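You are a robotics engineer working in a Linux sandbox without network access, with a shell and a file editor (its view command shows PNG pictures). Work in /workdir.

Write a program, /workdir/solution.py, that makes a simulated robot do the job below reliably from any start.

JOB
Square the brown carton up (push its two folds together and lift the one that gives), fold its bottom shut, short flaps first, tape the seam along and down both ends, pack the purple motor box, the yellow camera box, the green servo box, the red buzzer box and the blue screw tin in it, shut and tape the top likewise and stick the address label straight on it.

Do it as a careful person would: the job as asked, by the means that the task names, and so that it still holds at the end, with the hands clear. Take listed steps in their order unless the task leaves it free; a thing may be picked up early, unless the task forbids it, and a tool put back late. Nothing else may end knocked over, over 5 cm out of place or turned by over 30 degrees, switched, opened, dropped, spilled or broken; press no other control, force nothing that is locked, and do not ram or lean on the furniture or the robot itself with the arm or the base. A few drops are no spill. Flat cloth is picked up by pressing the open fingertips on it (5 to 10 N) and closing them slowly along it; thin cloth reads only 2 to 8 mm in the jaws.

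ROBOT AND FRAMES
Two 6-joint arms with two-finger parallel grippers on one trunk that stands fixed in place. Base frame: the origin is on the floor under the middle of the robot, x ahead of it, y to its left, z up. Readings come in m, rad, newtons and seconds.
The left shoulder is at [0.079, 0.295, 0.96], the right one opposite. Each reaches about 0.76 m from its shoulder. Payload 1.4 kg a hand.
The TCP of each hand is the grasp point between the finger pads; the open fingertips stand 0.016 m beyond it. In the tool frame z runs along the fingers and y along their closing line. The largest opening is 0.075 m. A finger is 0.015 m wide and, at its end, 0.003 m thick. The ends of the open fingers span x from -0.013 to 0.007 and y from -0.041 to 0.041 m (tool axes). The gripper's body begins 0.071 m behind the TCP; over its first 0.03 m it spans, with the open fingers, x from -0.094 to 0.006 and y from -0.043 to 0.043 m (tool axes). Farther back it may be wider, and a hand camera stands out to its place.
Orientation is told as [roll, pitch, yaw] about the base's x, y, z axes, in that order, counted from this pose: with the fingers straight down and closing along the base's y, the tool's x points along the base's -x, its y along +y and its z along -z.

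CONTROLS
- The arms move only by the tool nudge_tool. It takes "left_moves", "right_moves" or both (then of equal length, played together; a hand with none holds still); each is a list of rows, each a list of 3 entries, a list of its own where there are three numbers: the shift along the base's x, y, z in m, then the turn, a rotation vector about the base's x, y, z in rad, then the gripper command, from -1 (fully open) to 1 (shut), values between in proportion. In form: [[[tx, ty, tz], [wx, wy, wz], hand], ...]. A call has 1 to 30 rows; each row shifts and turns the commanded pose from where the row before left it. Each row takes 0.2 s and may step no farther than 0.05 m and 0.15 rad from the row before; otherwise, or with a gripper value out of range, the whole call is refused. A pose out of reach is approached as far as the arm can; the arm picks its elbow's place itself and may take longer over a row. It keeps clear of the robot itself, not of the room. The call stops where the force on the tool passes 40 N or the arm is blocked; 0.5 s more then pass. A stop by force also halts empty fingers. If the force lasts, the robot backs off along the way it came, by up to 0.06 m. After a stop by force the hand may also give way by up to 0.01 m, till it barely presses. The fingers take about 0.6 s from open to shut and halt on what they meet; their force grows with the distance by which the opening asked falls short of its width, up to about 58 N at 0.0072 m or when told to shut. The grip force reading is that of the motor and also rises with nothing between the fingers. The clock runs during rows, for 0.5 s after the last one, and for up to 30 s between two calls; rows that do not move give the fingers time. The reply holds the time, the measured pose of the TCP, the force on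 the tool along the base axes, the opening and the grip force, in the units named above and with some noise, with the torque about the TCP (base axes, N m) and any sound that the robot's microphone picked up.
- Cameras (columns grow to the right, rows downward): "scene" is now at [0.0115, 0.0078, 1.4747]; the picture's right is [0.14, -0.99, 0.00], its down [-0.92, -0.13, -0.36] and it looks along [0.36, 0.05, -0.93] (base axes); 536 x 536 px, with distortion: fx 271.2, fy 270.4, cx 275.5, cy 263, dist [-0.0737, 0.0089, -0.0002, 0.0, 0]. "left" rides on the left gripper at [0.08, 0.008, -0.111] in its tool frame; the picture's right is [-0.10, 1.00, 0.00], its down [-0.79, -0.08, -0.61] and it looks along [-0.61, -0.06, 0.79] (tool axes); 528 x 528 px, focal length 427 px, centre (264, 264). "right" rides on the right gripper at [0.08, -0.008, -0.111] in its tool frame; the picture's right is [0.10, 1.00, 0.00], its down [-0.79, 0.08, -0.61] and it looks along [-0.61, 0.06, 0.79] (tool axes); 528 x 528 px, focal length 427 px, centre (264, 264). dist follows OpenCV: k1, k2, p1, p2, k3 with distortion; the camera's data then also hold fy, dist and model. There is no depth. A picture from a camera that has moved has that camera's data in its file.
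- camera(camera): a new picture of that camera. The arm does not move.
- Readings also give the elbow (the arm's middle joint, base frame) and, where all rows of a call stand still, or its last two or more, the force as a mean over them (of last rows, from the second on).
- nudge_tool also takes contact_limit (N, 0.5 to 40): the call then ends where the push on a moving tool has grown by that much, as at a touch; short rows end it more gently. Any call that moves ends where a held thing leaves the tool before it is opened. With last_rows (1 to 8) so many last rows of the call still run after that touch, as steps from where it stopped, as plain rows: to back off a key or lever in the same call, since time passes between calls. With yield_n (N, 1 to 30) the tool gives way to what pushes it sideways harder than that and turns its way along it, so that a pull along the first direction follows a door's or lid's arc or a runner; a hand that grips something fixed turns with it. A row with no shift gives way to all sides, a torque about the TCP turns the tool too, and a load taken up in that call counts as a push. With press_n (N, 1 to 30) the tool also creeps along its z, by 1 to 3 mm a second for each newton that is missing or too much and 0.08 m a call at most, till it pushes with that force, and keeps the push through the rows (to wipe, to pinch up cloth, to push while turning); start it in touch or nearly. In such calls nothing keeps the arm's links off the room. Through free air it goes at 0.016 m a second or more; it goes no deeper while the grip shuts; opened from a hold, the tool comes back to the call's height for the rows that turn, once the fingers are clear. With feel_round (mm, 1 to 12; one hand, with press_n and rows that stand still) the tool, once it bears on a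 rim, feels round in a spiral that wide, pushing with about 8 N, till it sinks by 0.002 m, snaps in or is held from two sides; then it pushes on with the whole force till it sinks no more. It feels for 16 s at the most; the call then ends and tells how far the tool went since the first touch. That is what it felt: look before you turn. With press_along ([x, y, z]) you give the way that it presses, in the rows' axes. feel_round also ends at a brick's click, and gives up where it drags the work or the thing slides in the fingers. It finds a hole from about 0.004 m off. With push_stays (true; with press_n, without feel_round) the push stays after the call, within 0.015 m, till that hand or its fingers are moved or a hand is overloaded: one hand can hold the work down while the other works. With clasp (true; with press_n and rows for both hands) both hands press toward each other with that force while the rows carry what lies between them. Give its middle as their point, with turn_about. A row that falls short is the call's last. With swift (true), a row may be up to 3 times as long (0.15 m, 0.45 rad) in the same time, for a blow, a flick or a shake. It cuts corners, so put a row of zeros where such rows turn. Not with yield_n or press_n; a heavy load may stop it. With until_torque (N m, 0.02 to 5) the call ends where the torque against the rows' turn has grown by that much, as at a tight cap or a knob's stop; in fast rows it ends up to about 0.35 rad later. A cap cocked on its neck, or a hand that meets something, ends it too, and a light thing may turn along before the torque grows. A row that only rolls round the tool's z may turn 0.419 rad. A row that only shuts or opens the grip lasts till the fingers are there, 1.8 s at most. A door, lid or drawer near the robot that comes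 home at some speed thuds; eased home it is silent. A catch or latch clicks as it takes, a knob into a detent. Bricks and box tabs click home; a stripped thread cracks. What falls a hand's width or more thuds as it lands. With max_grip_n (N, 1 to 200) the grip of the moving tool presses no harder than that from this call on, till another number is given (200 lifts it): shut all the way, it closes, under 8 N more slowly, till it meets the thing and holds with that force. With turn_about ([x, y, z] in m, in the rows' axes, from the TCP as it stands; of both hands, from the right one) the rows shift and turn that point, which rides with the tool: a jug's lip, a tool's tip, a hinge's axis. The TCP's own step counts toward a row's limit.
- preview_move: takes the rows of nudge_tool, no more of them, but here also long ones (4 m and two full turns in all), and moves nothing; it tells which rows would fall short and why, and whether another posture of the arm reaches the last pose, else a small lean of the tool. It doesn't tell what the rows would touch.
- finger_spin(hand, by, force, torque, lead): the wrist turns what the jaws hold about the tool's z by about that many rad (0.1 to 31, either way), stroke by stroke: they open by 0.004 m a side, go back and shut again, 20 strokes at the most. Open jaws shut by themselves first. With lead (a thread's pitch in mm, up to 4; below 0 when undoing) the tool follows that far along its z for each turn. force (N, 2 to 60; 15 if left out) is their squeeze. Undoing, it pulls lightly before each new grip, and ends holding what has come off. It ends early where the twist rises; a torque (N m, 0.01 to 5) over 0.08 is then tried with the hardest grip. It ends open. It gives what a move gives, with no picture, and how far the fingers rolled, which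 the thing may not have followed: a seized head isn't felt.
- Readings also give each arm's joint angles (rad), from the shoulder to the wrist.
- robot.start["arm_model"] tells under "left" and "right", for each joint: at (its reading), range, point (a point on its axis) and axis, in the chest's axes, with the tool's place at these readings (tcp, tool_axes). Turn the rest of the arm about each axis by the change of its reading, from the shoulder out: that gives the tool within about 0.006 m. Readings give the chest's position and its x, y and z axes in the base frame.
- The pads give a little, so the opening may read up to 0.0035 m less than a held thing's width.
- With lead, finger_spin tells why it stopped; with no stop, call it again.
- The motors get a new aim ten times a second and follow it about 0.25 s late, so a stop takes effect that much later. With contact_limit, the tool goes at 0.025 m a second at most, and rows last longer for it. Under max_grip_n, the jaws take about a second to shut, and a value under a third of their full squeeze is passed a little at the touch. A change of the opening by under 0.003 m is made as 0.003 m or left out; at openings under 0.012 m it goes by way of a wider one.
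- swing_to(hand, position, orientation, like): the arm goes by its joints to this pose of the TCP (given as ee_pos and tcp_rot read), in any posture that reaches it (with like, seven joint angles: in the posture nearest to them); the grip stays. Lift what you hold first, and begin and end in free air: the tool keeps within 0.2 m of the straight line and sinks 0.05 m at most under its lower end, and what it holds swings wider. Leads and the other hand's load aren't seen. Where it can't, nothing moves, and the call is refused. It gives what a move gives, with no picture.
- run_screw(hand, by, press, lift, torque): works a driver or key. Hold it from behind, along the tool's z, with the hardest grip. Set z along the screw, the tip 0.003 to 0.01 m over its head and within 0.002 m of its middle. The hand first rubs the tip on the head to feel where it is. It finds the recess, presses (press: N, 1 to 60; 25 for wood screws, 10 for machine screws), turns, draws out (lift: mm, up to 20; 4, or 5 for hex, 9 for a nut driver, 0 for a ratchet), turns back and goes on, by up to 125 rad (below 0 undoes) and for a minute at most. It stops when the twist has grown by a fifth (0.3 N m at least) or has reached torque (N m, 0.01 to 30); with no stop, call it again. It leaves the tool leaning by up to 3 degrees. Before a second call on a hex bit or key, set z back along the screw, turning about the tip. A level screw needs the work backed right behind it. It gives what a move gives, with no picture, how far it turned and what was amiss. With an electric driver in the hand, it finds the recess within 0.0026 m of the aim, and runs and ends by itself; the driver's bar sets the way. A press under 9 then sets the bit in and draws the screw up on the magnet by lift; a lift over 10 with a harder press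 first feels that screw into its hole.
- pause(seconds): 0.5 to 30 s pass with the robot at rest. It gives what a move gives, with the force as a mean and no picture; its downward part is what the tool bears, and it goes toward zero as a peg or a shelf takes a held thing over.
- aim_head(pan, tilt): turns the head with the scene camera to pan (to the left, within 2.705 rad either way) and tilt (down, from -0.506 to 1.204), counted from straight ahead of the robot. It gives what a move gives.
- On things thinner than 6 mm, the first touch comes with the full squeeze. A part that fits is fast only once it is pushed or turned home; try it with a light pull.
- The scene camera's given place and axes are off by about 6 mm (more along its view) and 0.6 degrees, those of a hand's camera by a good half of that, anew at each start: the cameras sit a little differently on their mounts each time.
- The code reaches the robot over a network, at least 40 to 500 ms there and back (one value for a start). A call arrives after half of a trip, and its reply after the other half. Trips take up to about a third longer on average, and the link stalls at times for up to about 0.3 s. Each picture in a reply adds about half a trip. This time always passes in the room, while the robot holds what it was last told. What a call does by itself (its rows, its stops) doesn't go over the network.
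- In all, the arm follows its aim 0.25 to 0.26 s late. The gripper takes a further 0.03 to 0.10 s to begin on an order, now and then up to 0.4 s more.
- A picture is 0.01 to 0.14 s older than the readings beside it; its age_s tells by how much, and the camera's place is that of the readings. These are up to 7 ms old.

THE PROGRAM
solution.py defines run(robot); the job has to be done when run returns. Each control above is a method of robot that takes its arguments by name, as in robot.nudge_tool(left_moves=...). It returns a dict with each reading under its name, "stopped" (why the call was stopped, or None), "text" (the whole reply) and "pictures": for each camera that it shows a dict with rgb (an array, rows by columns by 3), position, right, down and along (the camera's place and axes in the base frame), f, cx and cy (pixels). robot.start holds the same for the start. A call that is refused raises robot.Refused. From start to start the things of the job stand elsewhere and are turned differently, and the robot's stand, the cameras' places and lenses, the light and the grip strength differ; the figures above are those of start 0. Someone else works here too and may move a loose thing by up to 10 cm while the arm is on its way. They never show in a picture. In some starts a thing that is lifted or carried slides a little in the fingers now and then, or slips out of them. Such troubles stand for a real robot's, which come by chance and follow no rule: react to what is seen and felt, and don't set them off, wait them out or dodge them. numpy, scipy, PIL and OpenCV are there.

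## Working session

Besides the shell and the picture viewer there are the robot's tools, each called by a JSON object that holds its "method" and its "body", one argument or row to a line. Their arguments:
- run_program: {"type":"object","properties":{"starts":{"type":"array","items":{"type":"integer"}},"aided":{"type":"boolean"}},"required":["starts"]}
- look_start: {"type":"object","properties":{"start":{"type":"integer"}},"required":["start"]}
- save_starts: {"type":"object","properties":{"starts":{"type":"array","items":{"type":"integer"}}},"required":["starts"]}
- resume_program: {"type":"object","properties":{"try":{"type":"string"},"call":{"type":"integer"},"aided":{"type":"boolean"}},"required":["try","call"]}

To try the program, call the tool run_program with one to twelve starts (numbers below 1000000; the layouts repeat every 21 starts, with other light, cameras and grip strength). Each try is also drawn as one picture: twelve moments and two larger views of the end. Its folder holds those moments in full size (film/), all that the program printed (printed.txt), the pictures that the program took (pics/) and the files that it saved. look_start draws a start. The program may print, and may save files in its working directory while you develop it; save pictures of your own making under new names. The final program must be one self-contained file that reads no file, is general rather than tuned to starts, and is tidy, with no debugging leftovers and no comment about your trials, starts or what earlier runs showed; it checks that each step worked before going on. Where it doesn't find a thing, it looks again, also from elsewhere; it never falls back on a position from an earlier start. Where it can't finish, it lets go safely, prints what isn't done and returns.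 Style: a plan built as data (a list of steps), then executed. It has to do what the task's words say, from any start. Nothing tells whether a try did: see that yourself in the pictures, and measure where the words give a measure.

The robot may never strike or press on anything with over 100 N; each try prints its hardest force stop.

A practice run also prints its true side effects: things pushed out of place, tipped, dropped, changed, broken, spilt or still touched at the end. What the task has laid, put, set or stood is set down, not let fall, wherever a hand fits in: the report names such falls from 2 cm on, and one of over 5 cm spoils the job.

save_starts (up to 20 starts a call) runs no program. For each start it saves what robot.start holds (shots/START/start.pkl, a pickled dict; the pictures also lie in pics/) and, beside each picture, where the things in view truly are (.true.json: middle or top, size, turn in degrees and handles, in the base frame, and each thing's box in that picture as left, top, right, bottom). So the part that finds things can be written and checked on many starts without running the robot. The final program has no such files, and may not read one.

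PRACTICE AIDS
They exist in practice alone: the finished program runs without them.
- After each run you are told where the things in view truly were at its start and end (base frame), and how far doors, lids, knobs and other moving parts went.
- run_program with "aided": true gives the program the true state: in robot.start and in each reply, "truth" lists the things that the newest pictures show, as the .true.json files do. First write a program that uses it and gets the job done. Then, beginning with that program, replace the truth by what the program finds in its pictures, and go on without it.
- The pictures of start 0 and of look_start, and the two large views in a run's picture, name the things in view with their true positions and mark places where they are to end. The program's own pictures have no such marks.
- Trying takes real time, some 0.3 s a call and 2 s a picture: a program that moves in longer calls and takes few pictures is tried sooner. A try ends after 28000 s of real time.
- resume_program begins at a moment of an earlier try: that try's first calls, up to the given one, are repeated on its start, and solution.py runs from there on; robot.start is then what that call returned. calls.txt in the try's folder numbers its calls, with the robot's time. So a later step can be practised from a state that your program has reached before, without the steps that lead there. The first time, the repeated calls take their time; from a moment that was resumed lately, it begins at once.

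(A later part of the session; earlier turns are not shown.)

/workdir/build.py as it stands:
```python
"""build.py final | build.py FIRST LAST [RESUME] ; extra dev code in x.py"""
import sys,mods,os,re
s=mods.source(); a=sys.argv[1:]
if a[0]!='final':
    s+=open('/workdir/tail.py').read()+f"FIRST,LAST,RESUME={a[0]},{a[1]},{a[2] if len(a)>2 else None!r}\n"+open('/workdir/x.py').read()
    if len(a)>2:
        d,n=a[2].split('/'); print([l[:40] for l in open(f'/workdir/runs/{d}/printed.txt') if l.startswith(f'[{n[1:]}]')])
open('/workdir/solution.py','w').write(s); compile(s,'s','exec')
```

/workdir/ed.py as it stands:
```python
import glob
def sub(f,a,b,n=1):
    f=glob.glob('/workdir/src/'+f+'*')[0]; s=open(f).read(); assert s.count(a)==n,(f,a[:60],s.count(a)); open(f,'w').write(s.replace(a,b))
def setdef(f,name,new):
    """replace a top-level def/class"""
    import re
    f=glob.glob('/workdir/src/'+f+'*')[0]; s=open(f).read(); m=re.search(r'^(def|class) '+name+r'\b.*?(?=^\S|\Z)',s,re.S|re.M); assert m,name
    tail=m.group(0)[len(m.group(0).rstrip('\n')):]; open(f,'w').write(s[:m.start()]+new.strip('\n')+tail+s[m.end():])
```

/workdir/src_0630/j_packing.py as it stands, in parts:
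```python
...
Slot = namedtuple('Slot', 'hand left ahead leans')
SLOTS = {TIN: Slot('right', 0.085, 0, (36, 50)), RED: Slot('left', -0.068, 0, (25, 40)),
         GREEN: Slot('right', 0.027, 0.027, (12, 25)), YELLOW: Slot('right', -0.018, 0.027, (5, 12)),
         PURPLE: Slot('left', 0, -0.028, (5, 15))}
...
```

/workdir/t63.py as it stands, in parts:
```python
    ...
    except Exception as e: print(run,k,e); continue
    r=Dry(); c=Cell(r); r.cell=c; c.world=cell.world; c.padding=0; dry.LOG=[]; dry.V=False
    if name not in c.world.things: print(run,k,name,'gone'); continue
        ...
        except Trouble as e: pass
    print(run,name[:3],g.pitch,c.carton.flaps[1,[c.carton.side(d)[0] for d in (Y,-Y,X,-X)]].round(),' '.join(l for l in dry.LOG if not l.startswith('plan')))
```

```bash
cd /workdir && python - <<'E'
from ed import *
sub('j',"YELLOW: Slot('right', -0.018, 0.027, (5, 12))","YELLOW: Slot('right', -0.018, 0.027, (-3, 9))")
E
sed -i 's/for k,name in zip(range(12,17),\(.*\)):$/for k,name in zip(range(12,17),\1):\n    if os.environ.get("K") and k!=int(os.environ["K"]): continue/' t63.py
sed -i "s/dry.V=False/dry.V=True/; s/if not l.startswith('plan')/if 1/" t63.py; K=15 python t63.py 099_start26 099_start24 099_start27 099_start28
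```

```text
099_start26 yel 5.0 [-28. -29.   1.   1.] 10:R2@5(96,-116) plan_descent:r m0.14 s0.10 14:R2@5(96,-116) plan_descent:r m0.28 s0.06 6:R2@5(96,-116) plan_descent:r m0.21 s0.07 12:R2@5(96,-116) plan_descent:r m0.13 s0.09 8:R2@5(96,-116) plan_descent:r m0.16 s0.12
099_start24 yel 5.0 [-29. -29.   1.   1.] 10:R2@5(96,-116) plan_descent:r m0.21 s0.17 15:R2@5(96,-116) plan_descent:r m0.15 s0.11 13:F2@5arm9 plan_descent:r m0.27 s0.13 12:R2@5(96,-116) plan_descent:r m0.20 s0.16 8:R2@5(96,-116) plan_descent:r m0.23 s0.19
099_start27 yel 5.0 [-29. -31.   3.  -1.] 12:R2@5(96,-116) plan_descent:r m0.21 s0.17 15:F2@5(-5,-62) plan_descent:r m0.34 s0.12 12:F2@5arm9 plan_descent:r m0.27 s0.18 14:R2@5(96,-116) plan_descent:r m0.20 s0.16 10:R2@5(96,-116) plan_descent:r m0.23 s0.19
099_start28 yel 20.0 [-27. -28.   2.  -1.] 13:R2@5(96,-116) plan_descent:r m0.25 s0.12 15:F2@5(-5,-62) plan_descent:r m0.35 s0.09 15:F2@5(-5,-62) plan_descent:r m0.28 s0.12 15:R2@5(96,-116) plan_descent:r m0.24 s0.11 12:F2@5arm9 plan_descent:r m0.27 s0.12
```

```bash
cd /workdir && (timeout 250 python dry.py 3 5 > d1.txt 2>&1 & timeout 250 python dry.py 7 12 > d2.txt 2>&1; wait); cat d1.txt d2.txt; cat src/h_opening.py; cat x0.py tail.py | head -120
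```

```text
3 1086s/27s [1] aside yellow 0.13, aside green 0.09, aside blue 0.09, push 0.52,0.00,86
5 1107s/28s [1] aside blue 0.06, aside blue 0.29, STUCK green 0.00, aside yellow 0.05, push 0.54,0.04,93 [6] aside green 0.19
7 1115s/28s [1] aside blue 0.26, aside green 0.18, aside yellow 0.18, push 0.52,0.03,85 [5] aside green 0.07 [16] pack:l m0.09
12 1114s/32s [1] aside yellow 0.17, aside blue 0.06, aside green 0.08, aside purple 0.08, push 0.50,0.01,99

# ---------------------------------------------------------------------------------------------------------------------
# Squaring the carton up and standing it on end
# ---------------------------------------------------------------------------------------------------------------------

OVERFOLD = 133                                          # the folds spring back from here to square
FLAT = 6                                                # up to this skew the carton counts as flat
ON_LEDGE, ON_TOP = 0.0013, 0.0063                       # heights of fingertips that press on the flat carton
PINCH = 0.057                                           # how far from its hinge a flap is pinched


def lying_frame(carton):
    """The middle of the wall on the table, the way to the fold that stays down, and the way to the bottom flaps."""
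    p, R = Thing.pose(carton)
    return level(p, TABLE), R[:, 0], R[:, 1]


def lean_limit(cell):
    """How far the lying carton can be folded over before it meets something."""
    boxes, (middle, along, _) = cell.world.boxes(CARTON, BENCH, BOARD), lying_frame(cell.carton)
    for skew in range(80, OVERFOLD + 3, 3):
        centres, radii = cell.carton.changed(skew=skew).balls(0.01)
        overhang = (centres - middle) @ along > LENGTH / 2 + 0.005
        if overhang.any() and box_gaps(centres[overhang], radii[overhang], boxes).min() < 0:
            return skew - 5
    return OVERFOLD


def plan_hold(cell, swing, last):
    """Waypoints for the left fingertips: over the table, before the lower flap, at the upper layer's edge, down on
    the lower flap, and away. While the carton is flat, that flap juts out by a narrow ledge only."""
    (middle, along, near), skew = lying_frame(cell.carton), cell.carton.skew
    roomy = int(skew > 30)
    pitch, aside, turn = options((32, 36, 40, 28) + (46, 52) * roomy, (-0.015,) + (0.02, 0.05) * roomy, (1, -1))
    inside = np.minimum((0.12 * tan(min(skew, 45)) - 0.004) * tan(pitch - 12), 0.008)
    out = vec(0.133, 0.131, 0.119, 0.113, 0.136) - inside * vec(0, 0, 1, 1, 0) + 0.008 * sin(swing)
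    up = vec(0.03, 0.0068, 0.0068, 0.0025, 0.04) + inside * vec(0, 0.6, 0.5, 0, 0)
    R = yawed(-swing) @ tool(leaning(-near, pitch), times(turn, along))
    poses = at(middle + times(aside, along) + times(out, near) + times(up, Z), R, TIP)
    swept = [plate for angle in np.linspace(60, last, 6) for plate in cell.carton.changed(skew=angle).boxes()[3:]]
    backed = cell.world[BENCH].room(middle + times(aside, along) + times(out[:, 3:4], near)) > 0.001 - 0.02 * roomy
    cost = 0.005 * (np.abs(pitch - 32) + swing) + aside + np.where(backed, 0, np.inf)
    return cell.choose('left', poses, 0, cost, (CARTON, BENCH), swept)


def plan_lift(cell, angles, hold):
    """Waypoints for the right fingertips: over the table, beside the fold that gives, and along its arc."""
    (middle, along, near), arm = lying_frame(cell.carton), cell.rig.arms['left']
    lean, pitch, aside, turn = options((30, 38, 45), range(0, 50, 12), (-0.015, 0, 0.015, 0.03), (1, -1))
    a = np.r_[angles[0], angles[0], angles]
    reach = np.r_[0.166, 0.162, np.interp(angles, (0, 20, 100, OVERFOLD), (0.14, 0.136, 0.136, 0.13))]
    points = (middle - along * LENGTH / 2 + times(aside, near) - times(reach * cos(a), along)
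              + times(0.001 + 0.008 * sin(pitch) + reach * sin(a) + 0.014 * (np.arange(len(a)) == 0), Z))
    lean = np.minimum(lean + a, np.interp(a, (110, OVERFOLD), (45, 34)))
    R = tool(leaning(along, lean) - times(tan(pitch), near), times(turn, near))
    cost = 0.004 * pitch - 0.006 * lean[:, 2:3] - 2 * aside
    return cell.choose('right', at(points, R, TIP), 0, cost, (CARTON, BENCH),
                       other=arm.balls(arm.joints(*hold.way[3]), hand_balls(0)))


def plan_opening(cell):
    """The angles to lift the fold through and the choices for both hands; None if the carton has to be moved first."""
    skew, limit = cell.carton.skew, lean_limit(cell)
    for last in [OVERFOLD] * (limit == OVERFOLD) + [min(limit, 105)] * int(skew < 30):
        holds = [hold for swing in (0, 20, 40) if (hold := plan_hold(cell, swing, last)).way]
        for first in sorted({max(skew - below, 0) for below in (20, 11)}):
            angles = np.linspace(first, last, 2 + int((last - skew) / 11))
            pairs = [(hold, lift) for hold in holds if (lift := plan_lift(cell, angles, hold)).way]
            if pairs:
                return angles, *map(best_of, max(pairs, key=lambda pair: pair[0].score + pair[1].score))
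    return None


def press_down(cell, pose, lead, depth):
    """Lowers the left fingertips until they touch, and presses. Returns the height at which they come to rest."""
    rig, near = cell.rig, lying_frame(cell.carton)[2]
    rig.go({'left': shifted(pose, lead - depth * Z)}, step=0.002, hold=1)
    touch = shifted(pose, level(lead, (rig.pose('left')[0] - pose[0])[2]))
    rig.go({'left': rig.arms['left'].pressing(touch, 9 * Z + 1.2 * near)}, step=0.003, hold=2)
    return rig.place_of('left')[2] - TABLE


def hold_flap_down(cell, before, edge, down):
    """Slides the left fingertips in over the lower flap and presses on it. On the flat carton they feel for the upper
    layer first; their height then tells whether they have landed on that layer or on the table instead of the ledge."""
    rig, servo, flat, error = cell.rig, Servo(cell.rig), cell.carton.skew < FLAT, 0.0
    if flat:
        top = shifted(down, 0.0055 * Z - 0.006 * lying_frame(cell.carton)[2])
        servo.follow('left', [shifted(top, 0.01 * Z), shifted(top, 0.005 * Z)])
        error = np.clip(press_down(cell, top, level(servo.lead['left']), 0.004) - ON_TOP, -0.004, 0.004)
        rig.go({'left': [top, shifted(top, 0.01 * Z), shifted(before, 0.012 * Z)]}, step=0.005)
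    rise = error
    for attempt in range(3):
        if attempt:
            rig.go({'left': shifted(edge, servo.lead['left'] + 0.003 * Z)}, step=0.008)
        for u in (0, 0, 0.4, 0.7, 1):
            servo.go({'left': shifted(before, (edge[0] - before[0]) * u + rise * Z)})
        over_ledge = press_down(cell, shifted(down, error * Z), servo.lead['left'], 0.0025) - ON_LEDGE - error
        if abs(over_ledge) < 0.002 or not flat:
            break
        rise = error - 0.0012 * (over_ledge > 0)


def layers_gape(carton, picture):
    """Whether the left hand's picture shows the dark edge of the upper layer well apart from that of the lower one."""
    middle, along, near = lying_frame(carton)
    out = np.linspace(0.125, 0.03, 96)
    pixels = picture.project(middle + times(np.linspace(-0.1, 0.1, 21), along)[:, None] + times(out, near) + CARD * Z)
    pixels = pixels[sample(picture.clear, pixels).min(1) > 0.9]
    if len(pixels) < 2:
        return True
    red, green, _ = np.moveaxis(sample(picture.image, pixels), 2, 0)
    lower = out[np.argmax(red > green, 1)]
    upper = np.where(red < 0.5 * np.percentile(red, 95), out, 1).min(1)
    return np.median(lower - upper) > 0.016


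def lift_fold(cell, angles, hold, lift):
    """The left hand holds the lower flap down while the right one pushes the fold that gives up and over."""
    ways = {'right': [shifted(lift.way[0], 0.03 * Z)] + lift.way, 'left': hold.way}
    (_, over, beside, *arc), held = cell.approach_carton(ways, (0, 0), 'left').values()
    rig, before, servo, done = cell.rig, cell.carton, Servo(cell.rig, 0.015), 0
    hold_flap_down(cell, *held[1:4])
    try:
        servo.follow('right', [over, beside], 0.008)
        servo.lead['right'] += Z * max(rig.reply['right_ft_force'][2] - 5, 0) / 2000
        for done, (angle, pose) in enumerate(zip(angles, arc)):
            if angle < 65:
                rig.go({'right': shifted(pose, servo.lead['right'])}, step=0.008)
            else:
                servo.go({'right': pose}, step=0.012)
            if before.skew < FLAT and done == 3 and not layers_gape(before, *cell.pictures('left')):
                return
        rig.call('pause', seconds=12)
        cell.expect(CARTON, skew=np.interp(angles[-1], (100, OVERFOLD), (50, 90)))
        cell.outcomes = [cell.carton] + [before.changed(skew=skew) for skew in (2, 22, 38, 56, 74)]
    finally:
        back = [pose for angle, pose in zip(angles[:done + 1], arc) if angle > cell.carton.skew - 28][::-1] or [over]
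        rig.move({'right': back + [shifted(back[-1], -0.06 * back[-1][1][:, 2])]}, 0.02)
        rig.move({'left': [held[2], held[1], held[4]]}, 0.015)


def detour(change):
    """How much a change of place (x, y, yaw) amounts to."""
    return norm(change[..., :2]) + 0.003 * np.abs(wrap(change[..., 2]))


def opening_place(cell):
    """The best place for the next lift: the more the carton is open, the farther it reaches over to the left."""
    return work_spot(cell, OPENING_SPOT) + Y * (0.07 if cell.carton.skew < 30 else -0.015)


def fouling(carton, poses, width):
    """The cost of hand poses: infinite where the hand would meet the parts of the carton that are off the table."""
    (p, R), fingers = poses, hand_balls(width)
    gaps = box_gaps(p[:, None] + fingers[:, :3] @ np.swapaxes(R, 1, 2), fingers[:, 3], carton.boxes()[3:])
    return np.where(gaps.min(1) > 0.003, 0, np.inf)[:, None]


def slide_carton(cell):
    """Presses the open fingertips on the flat carton, or on the lower flap of the half open one, and slides it as
    near to its best place as there is room."""
    carton, rig, goal, flat = cell.carton, cell.rig, opening_place(cell), cell.carton.skew < FLAT
    fixed = cell.world.boxes(CARTON, BENCH, *cell.items())
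    least = np.minimum(box_gaps(*carton.balls(0.005), fixed) - 0.002, 0.005)
    shifts = grid(np.arange(-0.06, 0.061, 0.02), np.arange(-0.1, 0.101, 0.02), range(-40, 41, 10)).T
    x, facing, pitch = options(np.arange(-0.13 if flat else -0.06, 0.01, 0.03), range(0, 360, 30), (0, 15, 30))
    spot, corner = (vec(0, 0, 0.007), CORNER) if flat else (vec(0, 0.111, 0.004), HEEL)
    for shift in shifts[np.argsort(detour(shifts))]:
        require(detour(shift) < detour(carton.place - goal) - 0.015, 'the carton cannot be slid to a better place')
        course = np.linspace(carton.place, carton.place + wrap(goal + shift - carton.place), 7)
        sweep = joined(*(carton.changed(place=place).balls(0.005) for place in course))
        rim = carton.changed(place=course[-1] + 0.04 * level(heading(course[-1, 2]))).balls(0.005)
        if (box_gaps(*joined(sweep, rim), fixed) > least).all():
            places, back = course[np.r_[0, 0, :7, 6]], np.r_[0.045, 0.009, np.zeros(7), 0.045]
            A = yawed(places[:, 2])
            R = A @ tool(leaning(heading(facing), pitch), -heading(facing) * np.sign(corner[0]))
            points = level(places, TABLE) + apply(A, spot + times(x, X))
            p, R = at(points - times(back, R[..., 2]), R, corner)
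            cost = 0.004 * pitch + np.abs(x + 0.07) + (0 if flat else fouling(carton, (p[:, 2], R[:, 2]), OPEN))
            cost += np.where(cell.world[BENCH].room(points).min(1) > 0.015, 0, np.inf)[:, None]
            choices = [cell.choose(hand, (p, R), OPEN, cost, (CARTON, BENCH)) for hand in SIDE]
            if any(choice.way for choice in choices):
                break
    cell.need_room(sweep, carton.changed(place=course[-1]).surroundings(0.015))
    choice, servo = best_of(*choices), Servo(rig, 0.03)
    cell.travel(choice.hand, choice.way[0], OPEN)
    _, close, *along, away_pose = cell.confirm(CARTON, choice.way, 'scene')
    servo.follow(choice.hand, [close, along[0]])
    for pose in along + along[-1:]:
        servo.press({choice.hand: [pose]}, {choice.hand: 8 * Z}, corner, turn=0.06)
    cell.expect(CARTON, place=course[-1])
    rig.go({choice.hand: away_pose}, step=0.01)


def pushed(place, skew, spots, normals, travels):
    """Where a lying carton gets when spots on its rim (in its own frame) are pushed inwards."""
    centre = -X * WIDTH / 2 * cos(skew)
    turn = np.degrees(np.cross(spots - centre, normals)[..., 2] * travels / 0.1 ** 2)
    shift = times(travels * np.sinc(turn / 360), apply(yawed(turn / 2), normals)) + centre - yawed(turn) @ centre
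    return place + apply(yawed(place[..., 2]), shift) + times(turn, Z)


def push_carton(cell):
    """Pushes the half open carton by its rim, at table height, to where it is nearer to its best place. Returns
    whether there was a way to."""
    carton, world, goal = cell.carton, cell.world, opening_place(cell)
    marks = np.arange(-0.1, 0.101, 0.02)
    rim = [(vec(LENGTH / 2 + 0.002, y, 0), -X) for y in marks]
    rim += [(vec(x, side * (LONG_HINGE + FLAP - 0.001), 0), -side * Y) for x in marks for side in (1, -1)]
    spots, normals = (np.array(part)[:, None] for part in zip(*rim))
    travels = np.arange(0, 0.125, 0.012) * np.minimum(1, 0.07 / np.abs(np.cross(spots, normals)[..., 2] + 1e-9))
    places = pushed(carton.place, carton.skew, spots, normals, travels)
    then = pushed(places[:, :, None, None], carton.skew, spots, normals, travels)
    cost = 0.6 * detour(places - goal) + 0.4 * detour(then - goal).min((2, 3))
    body = carton.changed(place=np.zeros(3)).balls(0.005)[0][::3]
    bodies = level(places)[:, :, None] + body @ np.swapaxes(yawed(places[..., 2]), -1, -2)
    tips = level(places, TABLE + 0.001) + apply(yawed(places[..., 2]), spots - 0.003 * normals)
    cost += 9 * np.maximum.accumulate((world[BENCH].room(tips) < 0.002) | (world[BENCH].room(bodies.mean(2)) < 0.07), 1)
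    for name in set(world.things) - {BENCH, CARTON}:
        gap = box_gaps(bodies, 0.005, world[name].boxes()).min(-1)
        bumps = np.maximum.accumulate(gap < np.minimum(gap[:, :1] - 0.001, 0.004), 1)
        cost += bumps * (0.03 if name in cell.items() else 9)
    lean, pitch, turn = options((0, 8, 16, 24), range(-45, 46, 15), (1, -1))
    for index in np.argsort(cost[:, 1:], axis=None)[:80]:
        i, count = index // (len(travels[0]) - 1), index % (len(travels[0]) - 1) + 2
        if cost[i, count - 1] > cost[i, 0] - 0.003:
            return False
        stops, along = np.r_[0, 0, :count, count - 1, count - 1], np.cross(Z, normals[i, 0])
        R = yawed(places[i, stops, 2])
        back, up = np.r_[0.011, 0.009, [0] * count, 0.012, 0.014], np.r_[0.035, [0] * (count + 2), 0.035]
        p, R = at(tips[i, stops] - times(back, R @ normals[i, 0]) + times(up + 0.008 * np.abs(sin(pitch)), Z),
                  R @ tool(leaning(normals[i, 0], lean) + times(tan(pitch), along), times(turn, along)), TIP)
        penalty = 0.004 * (np.abs(pitch) + np.abs(lean - 8)) + fouling(carton, (p[:, 1], R[:, 1]), 0)
        choices = [cell.choose(hand, (p, R), 0, penalty, (CARTON, BENCH), [world[BENCH].part(-0.008 * Z, Bench.half)])
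                   for hand in SIDE]
        if any(choice.way for choice in choices):
            break
    else:
        return False
    cell.need_room(joined(*(carton.changed(place=place).balls(0.008) for place in places[i, :count])),
                   carton.changed(place=places[i, count - 1]).surroundings(0.025))
    choice, servo = best_of(*choices), Servo(cell.rig)
    cell.travel(choice.hand, choice.way[0], 0)
    servo.follow(choice.hand, cell.confirm(CARTON, choice.way, 'scene'), 0.012)
    cell.expect(CARTON, place=places[i, count - 1])
    return True


def square_up(cell):
    lifts = 0
    for attempt in range(12):
        cell.look(CARTON)
        cell.see_carton(skew=8)
        if cell.carton.skew > 86 - attempt / 2:
            return
        flat = cell.carton.skew < FLAT
        astray = flat and lifts > 1 and detour(cell.carton.place - opening_place(cell)) > 0.08
        if not astray and (plan := plan_opening(cell)):
            lift_fold(cell, *plan)
            lifts += 1
        elif flat or not push_carton(cell):
            slide_carton(cell)
            lifts = 0
    raise Trouble('the carton does not stay square')


def tip_over(cell):
    """Pinches the upper bottom flap, draws the carton near on its far edge and tips it over that edge."""
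    carton, rig = cell.carton, cell.rig
    middle, along, near = lying_frame(carton)
    standing = carton.changed(lying=False)
    goal = work_spot(cell, SHORT_FLAP_SPOT)
    tilt = vec(0, 0, 0, 20, 22, 28, 36, 46, 57, 68, 75, 82, 90, 90)
    drawn = vec(0, 0, 0, 0, 0.5, 0.85, 1, 1, 1, 1, 1, 1, 1, 1)
    first, turn, aside, yaw, nearer = options((65, 58), (1, -1), (-0.04, 0, 0.04), (75, 90, 105), (0, 0.03))
    pitch = np.minimum(first, vec(65, 65, 65, 60, 58, 52, 46, 38, 30, 28, 28, 28, 28, 28))
    yaws = carton.place[2] + wrap(yaw - carton.place[2]) * drawn
    edge = middle - near * (LONG_HINGE + FLAP)
    pivot = level(goal, TABLE) - heading(yaw - 90) * HALF[1] - times(nearer, X)
    A, B = yawed(yaws - 90), about(Y, tilt)
    hinge = edge + (pivot - edge) * drawn[:, None] + apply(A @ B, vec(-0.164, 0, 0.155) + times(aside, Y))
    R = A @ tool(leaning(X, pitch), times(turn, Y))
    p = hinge - PINCH * np.where(tilt[:, None] > 70, apply(A @ B, X), R[..., 2])
    p[:, :2] -= times(0.72 * PINCH * cos(pitch[:, :2]), Z)
    p[:, 0] -= 0.05 * R[:, 0, :, 2]
    p[:, -1] += 0.06 * Z
    cost = (0.004 * (np.abs(yaw - 90) + np.abs(yaw - carton.place[2])) + 2 * np.abs(aside) + 0.01 * (65 - first) + nearer
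            + 9 * (cell.world[BENCH].room(pivot) < 0.025 + 0.11 * np.abs(sin(yaw - 90))))
    choice = best_of(*(cell.choose(hand, (p, R), 0.05, cost, (CARTON,)) for hand in SIDE))
    hand, yaw = choice.hand, yaw[choice.index, 0]
    standing.place = level(pivot[choice.index, 0] + heading(yaw - 90) * HALF[1], yaw)
    edges = np.linspace(edge, pivot[choice.index, 0], 8)[:, None] + np.linspace(-0.11, 0.11, 9)[:, None] * along
    cell.need_room(joined(standing.balls(0.01), (edges + 0.01 * Z, 0.012)), standing.surroundings(0.03))
    cell.travel(hand, choice.way[0], 0.05)
    way = cell.confirm(CARTON, choice.way[:4], 'scene') + choice.way[4:]
    servo = Servo(rig)
    servo.follow(hand, way[:2])
    way = [shifted(pose, servo.lead[hand]) for pose in way]
    rig.go({hand: [way[1] + (0.03,), shifted(way[1], (way[2][0] - way[1][0]) / 2) + (0.015,), way[2] + (0,)]},
           hold=4, max_grip_n=200)
    if rig.opening(hand) < 0.001:
        rig.move({hand: [way[2] + (0.05,)] * 3 + [way[1], way[0]]}, 0.015)
        raise Trouble('the fingers missed the flap')
    cell.outcomes = [standing, carton]
    rig.go({hand: way[3:10]}, step=0.015, turn=0.06)
    rig.jaws(hand, 0.03)
    rig.go({hand: way[10:]}, step=0.01)


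def stand_up(cell):
    for attempt in range(4):
        cell.look(CARTON)
        if not cell.carton.lying:
            return cell.see_carton(3, 5, 6)
        require(attempt < 3, 'the carton does not stay on end')
        square_up(cell)
        tip_over(cell)

def _wrap_see(name):
    f=getattr(Cell,name)
    def g(s,*a,**k):
        DEPTH[0]+=1
        try: r=f(s,*a,**k)
        finally: DEPTH[0]-=1
        if not DEPTH[0]: n=s.rig.robot.n; print('   see',n,tell(s)); save(s,f'c{n}')
        return r
    setattr(Cell,name,g)
DEPTH=[0]; _wrap_see('see_carton'); _wrap_see('see_flap_pair')


# ===== development tail (not part of the final program) =====
import pickle, sys, time, traceback
np.set_printoptions(precision=3, suppress=True, linewidth=200)
class Proxy:
    def __init__(s, robot): s.robot, s.start, s.n, s.truth, s.log = robot, robot.start, 0, {}, open('log.txt', 'w'); s.note(robot.start)
    def note(s, r):
        if r.get('truth') and r.get('pictures'): s.last = r['truth']; s.truth.update({t['name']: t for t in r['truth']})
    def tip(s, h, r):
        if not CELL[0]: return ''
        g = CELL[0].rig; g.reply.update(r); return ','.join(f'{v:.1f}' for v in (g.place_of(h) - Z * TABLE) * 1000)
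    def __getattr__(s, k):
        def f(**a):
            st = [f'{x.name}:{x.lineno}' for x in traceback.extract_stack()[:-1] if x.filename.endswith('solution.py') and x.name not in ('run', 'carry_out', 'call', 'move', '<lambda>', '<listcomp>', 'go', 'picture', 'pictures', 'nudge', 'jaws')][-2:]
            r = getattr(s.robot, k)(**a); s.n += 1; s.note(r)
            x = {q: v for q, v in r.items() if 'heard' in q or 'reach' in q}
            F = ' '.join(f"{h[0]}F{np.round(r[h+'_ft_force']).astype(int)} o{r[h+'_opening']*1000:.1f} {s.tip(h, r)}" for h in SIDE if h + '_moves' in a)
            print(s.n, f"{r.get('clock',0):.0f}", a.get('camera', k if k != 'nudge_tool' else len(a.get('left_moves') or a['right_moves'])), '/'.join(st), F, (r.get('stopped') or '')[:60], x or '', file=s.log, flush=True)
            if 'other arm' in str(x): print('   J', r['left_joint angles'], r['right_joint angles'], file=s.log)
            if (r.get('stopped') and 'contact_limit' not in a) or str(list(x.values())).replace('rip','').strip("[]', "): print('   !', s.n, st[-2:], (r.get('stopped') or '')[:70], str(list(x.values()))[:90] if x else '')
            return r
        return f
def carton_true(T):
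    A = []; B = []; W = {'front': (-Y * 0.0765, X), 'back': (Y * 0.0765, -X), 'left': (X * 0.112, Y), 'right': (-X * 0.112, -Y)}
    for t in T:
        n = t['name'].split()
        if n[0] != 'brown' or len(n) < 4 or n[2] not in W: continue
        c, ax = W[n[2]]
        if n[3] == 'wall': a = c; b = t['centre']; ax = -Z
        else: s = -1 if n[3] == 'bottom' else 1; a = c + Z * s * (0.045 if n[2] in ('front', 'back') else 0.042); b = t['pivot']; ax = -s * ax
        for k in (-0.06, 0.06): A.append(a + k * ax); B.append(np.array(b) + k * np.array(t['axis']))
    if len(A) < 4: return None
    A = np.array(A); B = np.array(B); R = Rotation.align_vectors(B - B.mean(0), A - A.mean(0))[0].as_matrix()
    return B.mean(0) - R @ A.mean(0), R
def tell(cell, look=False):
    P = cell.rig.robot; c = cell.world.things.get(CARTON)
    if look: cell.rig.call('camera', camera='scene')
    s = '' if not c else f'mine {c.place[0]:.3f},{c.place[1]:.3f},{c.place[2]:.0f} sk{c.skew:.0f} fl{c.flaps[1].round().astype(int)}'
    if P.truth:
        f = carton_true(P.last); t = P.truth['brown carton']
        if c and c.lying or not f: s += f" | true {t['centre'][:2]} {t['yaw']+180:.0f}"
        else: s += f" | true {f[0][0]:.3f},{f[0][1]:.3f},{f[0][2]:.3f},{bearing(f[1][:,0]):.0f} up{f[1][2,2]:.2f}"
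        s += ' ' + ' '.join(f"{''.join(w[0] for w in t['name'][13:].split()[:2]).upper()}{t['now']:.0f}" for t in sorted(P.last, key=lambda t: t['name'][-9:]) if 'now' in t and abs(t['now']) > 0.5)
    return s
class Loader(pickle.Unpickler):
    def find_class(s, m, n): return globals()[n] if n in globals() and isinstance(globals()[n], type) and m == __name__ else super().find_class(m, n)
class Saver(pickle.Pickler):
    def persistent_id(s, o): return 'robot' if isinstance(o, Proxy) else None
def save(cell, name):
    cell.rig.reply.pop('pictures', None)
    with open(f'{name}.pkl', 'wb') as f: Saver(f).dump((cell, cell.rig.robot.n, cell.rig.robot.truth))
_Trouble_init = Trouble.__init__
def _ti(s, *a):
    _Trouble_init(s, *a); print('   T', CELL[0].rig.robot.n, a[0][:70], [f'{x.name}:{x.lineno}' for x in traceback.extract_stack()[:-1] if x.filename.endswith('solution.py') and x.name not in ('run', 'carry_out', 'require', '__init__', 'best_of')][-3:])
Trouble.__init__ = _ti
CELL = [None]; FRESH_LAST = 99
def run(robot):
    P = Proxy(robot); sys.modules.setdefault(__name__, type(sys)(__name__)).__dict__.update(globals())
    resumed = robot.start['clock'] > 1; first, last = (FIRST, LAST) if resumed or not RESUME else (0, FRESH_LAST)
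    if resumed:
        L = Loader(open('/workdir/runs/' + RESUME + '.pkl', 'rb')); L.persistent_load = lambda i: P
        cell, P.n, P.truth = L.load(); cell.rig.reply.update(robot.start); P.last = list(P.truth.values())
    else: cell = Cell(P)
    CELL[0] = cell
    if 'before' in globals() and resumed: before(cell)
    for i, step in enumerate(PLAN):
        if not first <= i <= last: continue
        t0 = time.process_time(); why = carry_out(cell, step)
        print(f"[{i}] c{P.n} {cell.rig.reply['clock']:.0f}s cpu{time.process_time()-t0:.0f} {step.text[:22]}: {tell(cell)}", flush=True)
        if why: print('FAILED', why); save(cell, 'fail'); break
        save(cell, f's{i}')
    if 'after' in globals(): after(cell)
```

```bash
cd /workdir && cp -r src src_0725 && cp x0.py x.py && python build.py 0 23 && wc solution.py
```

```text
  2915  17986 148060 solution.py
```

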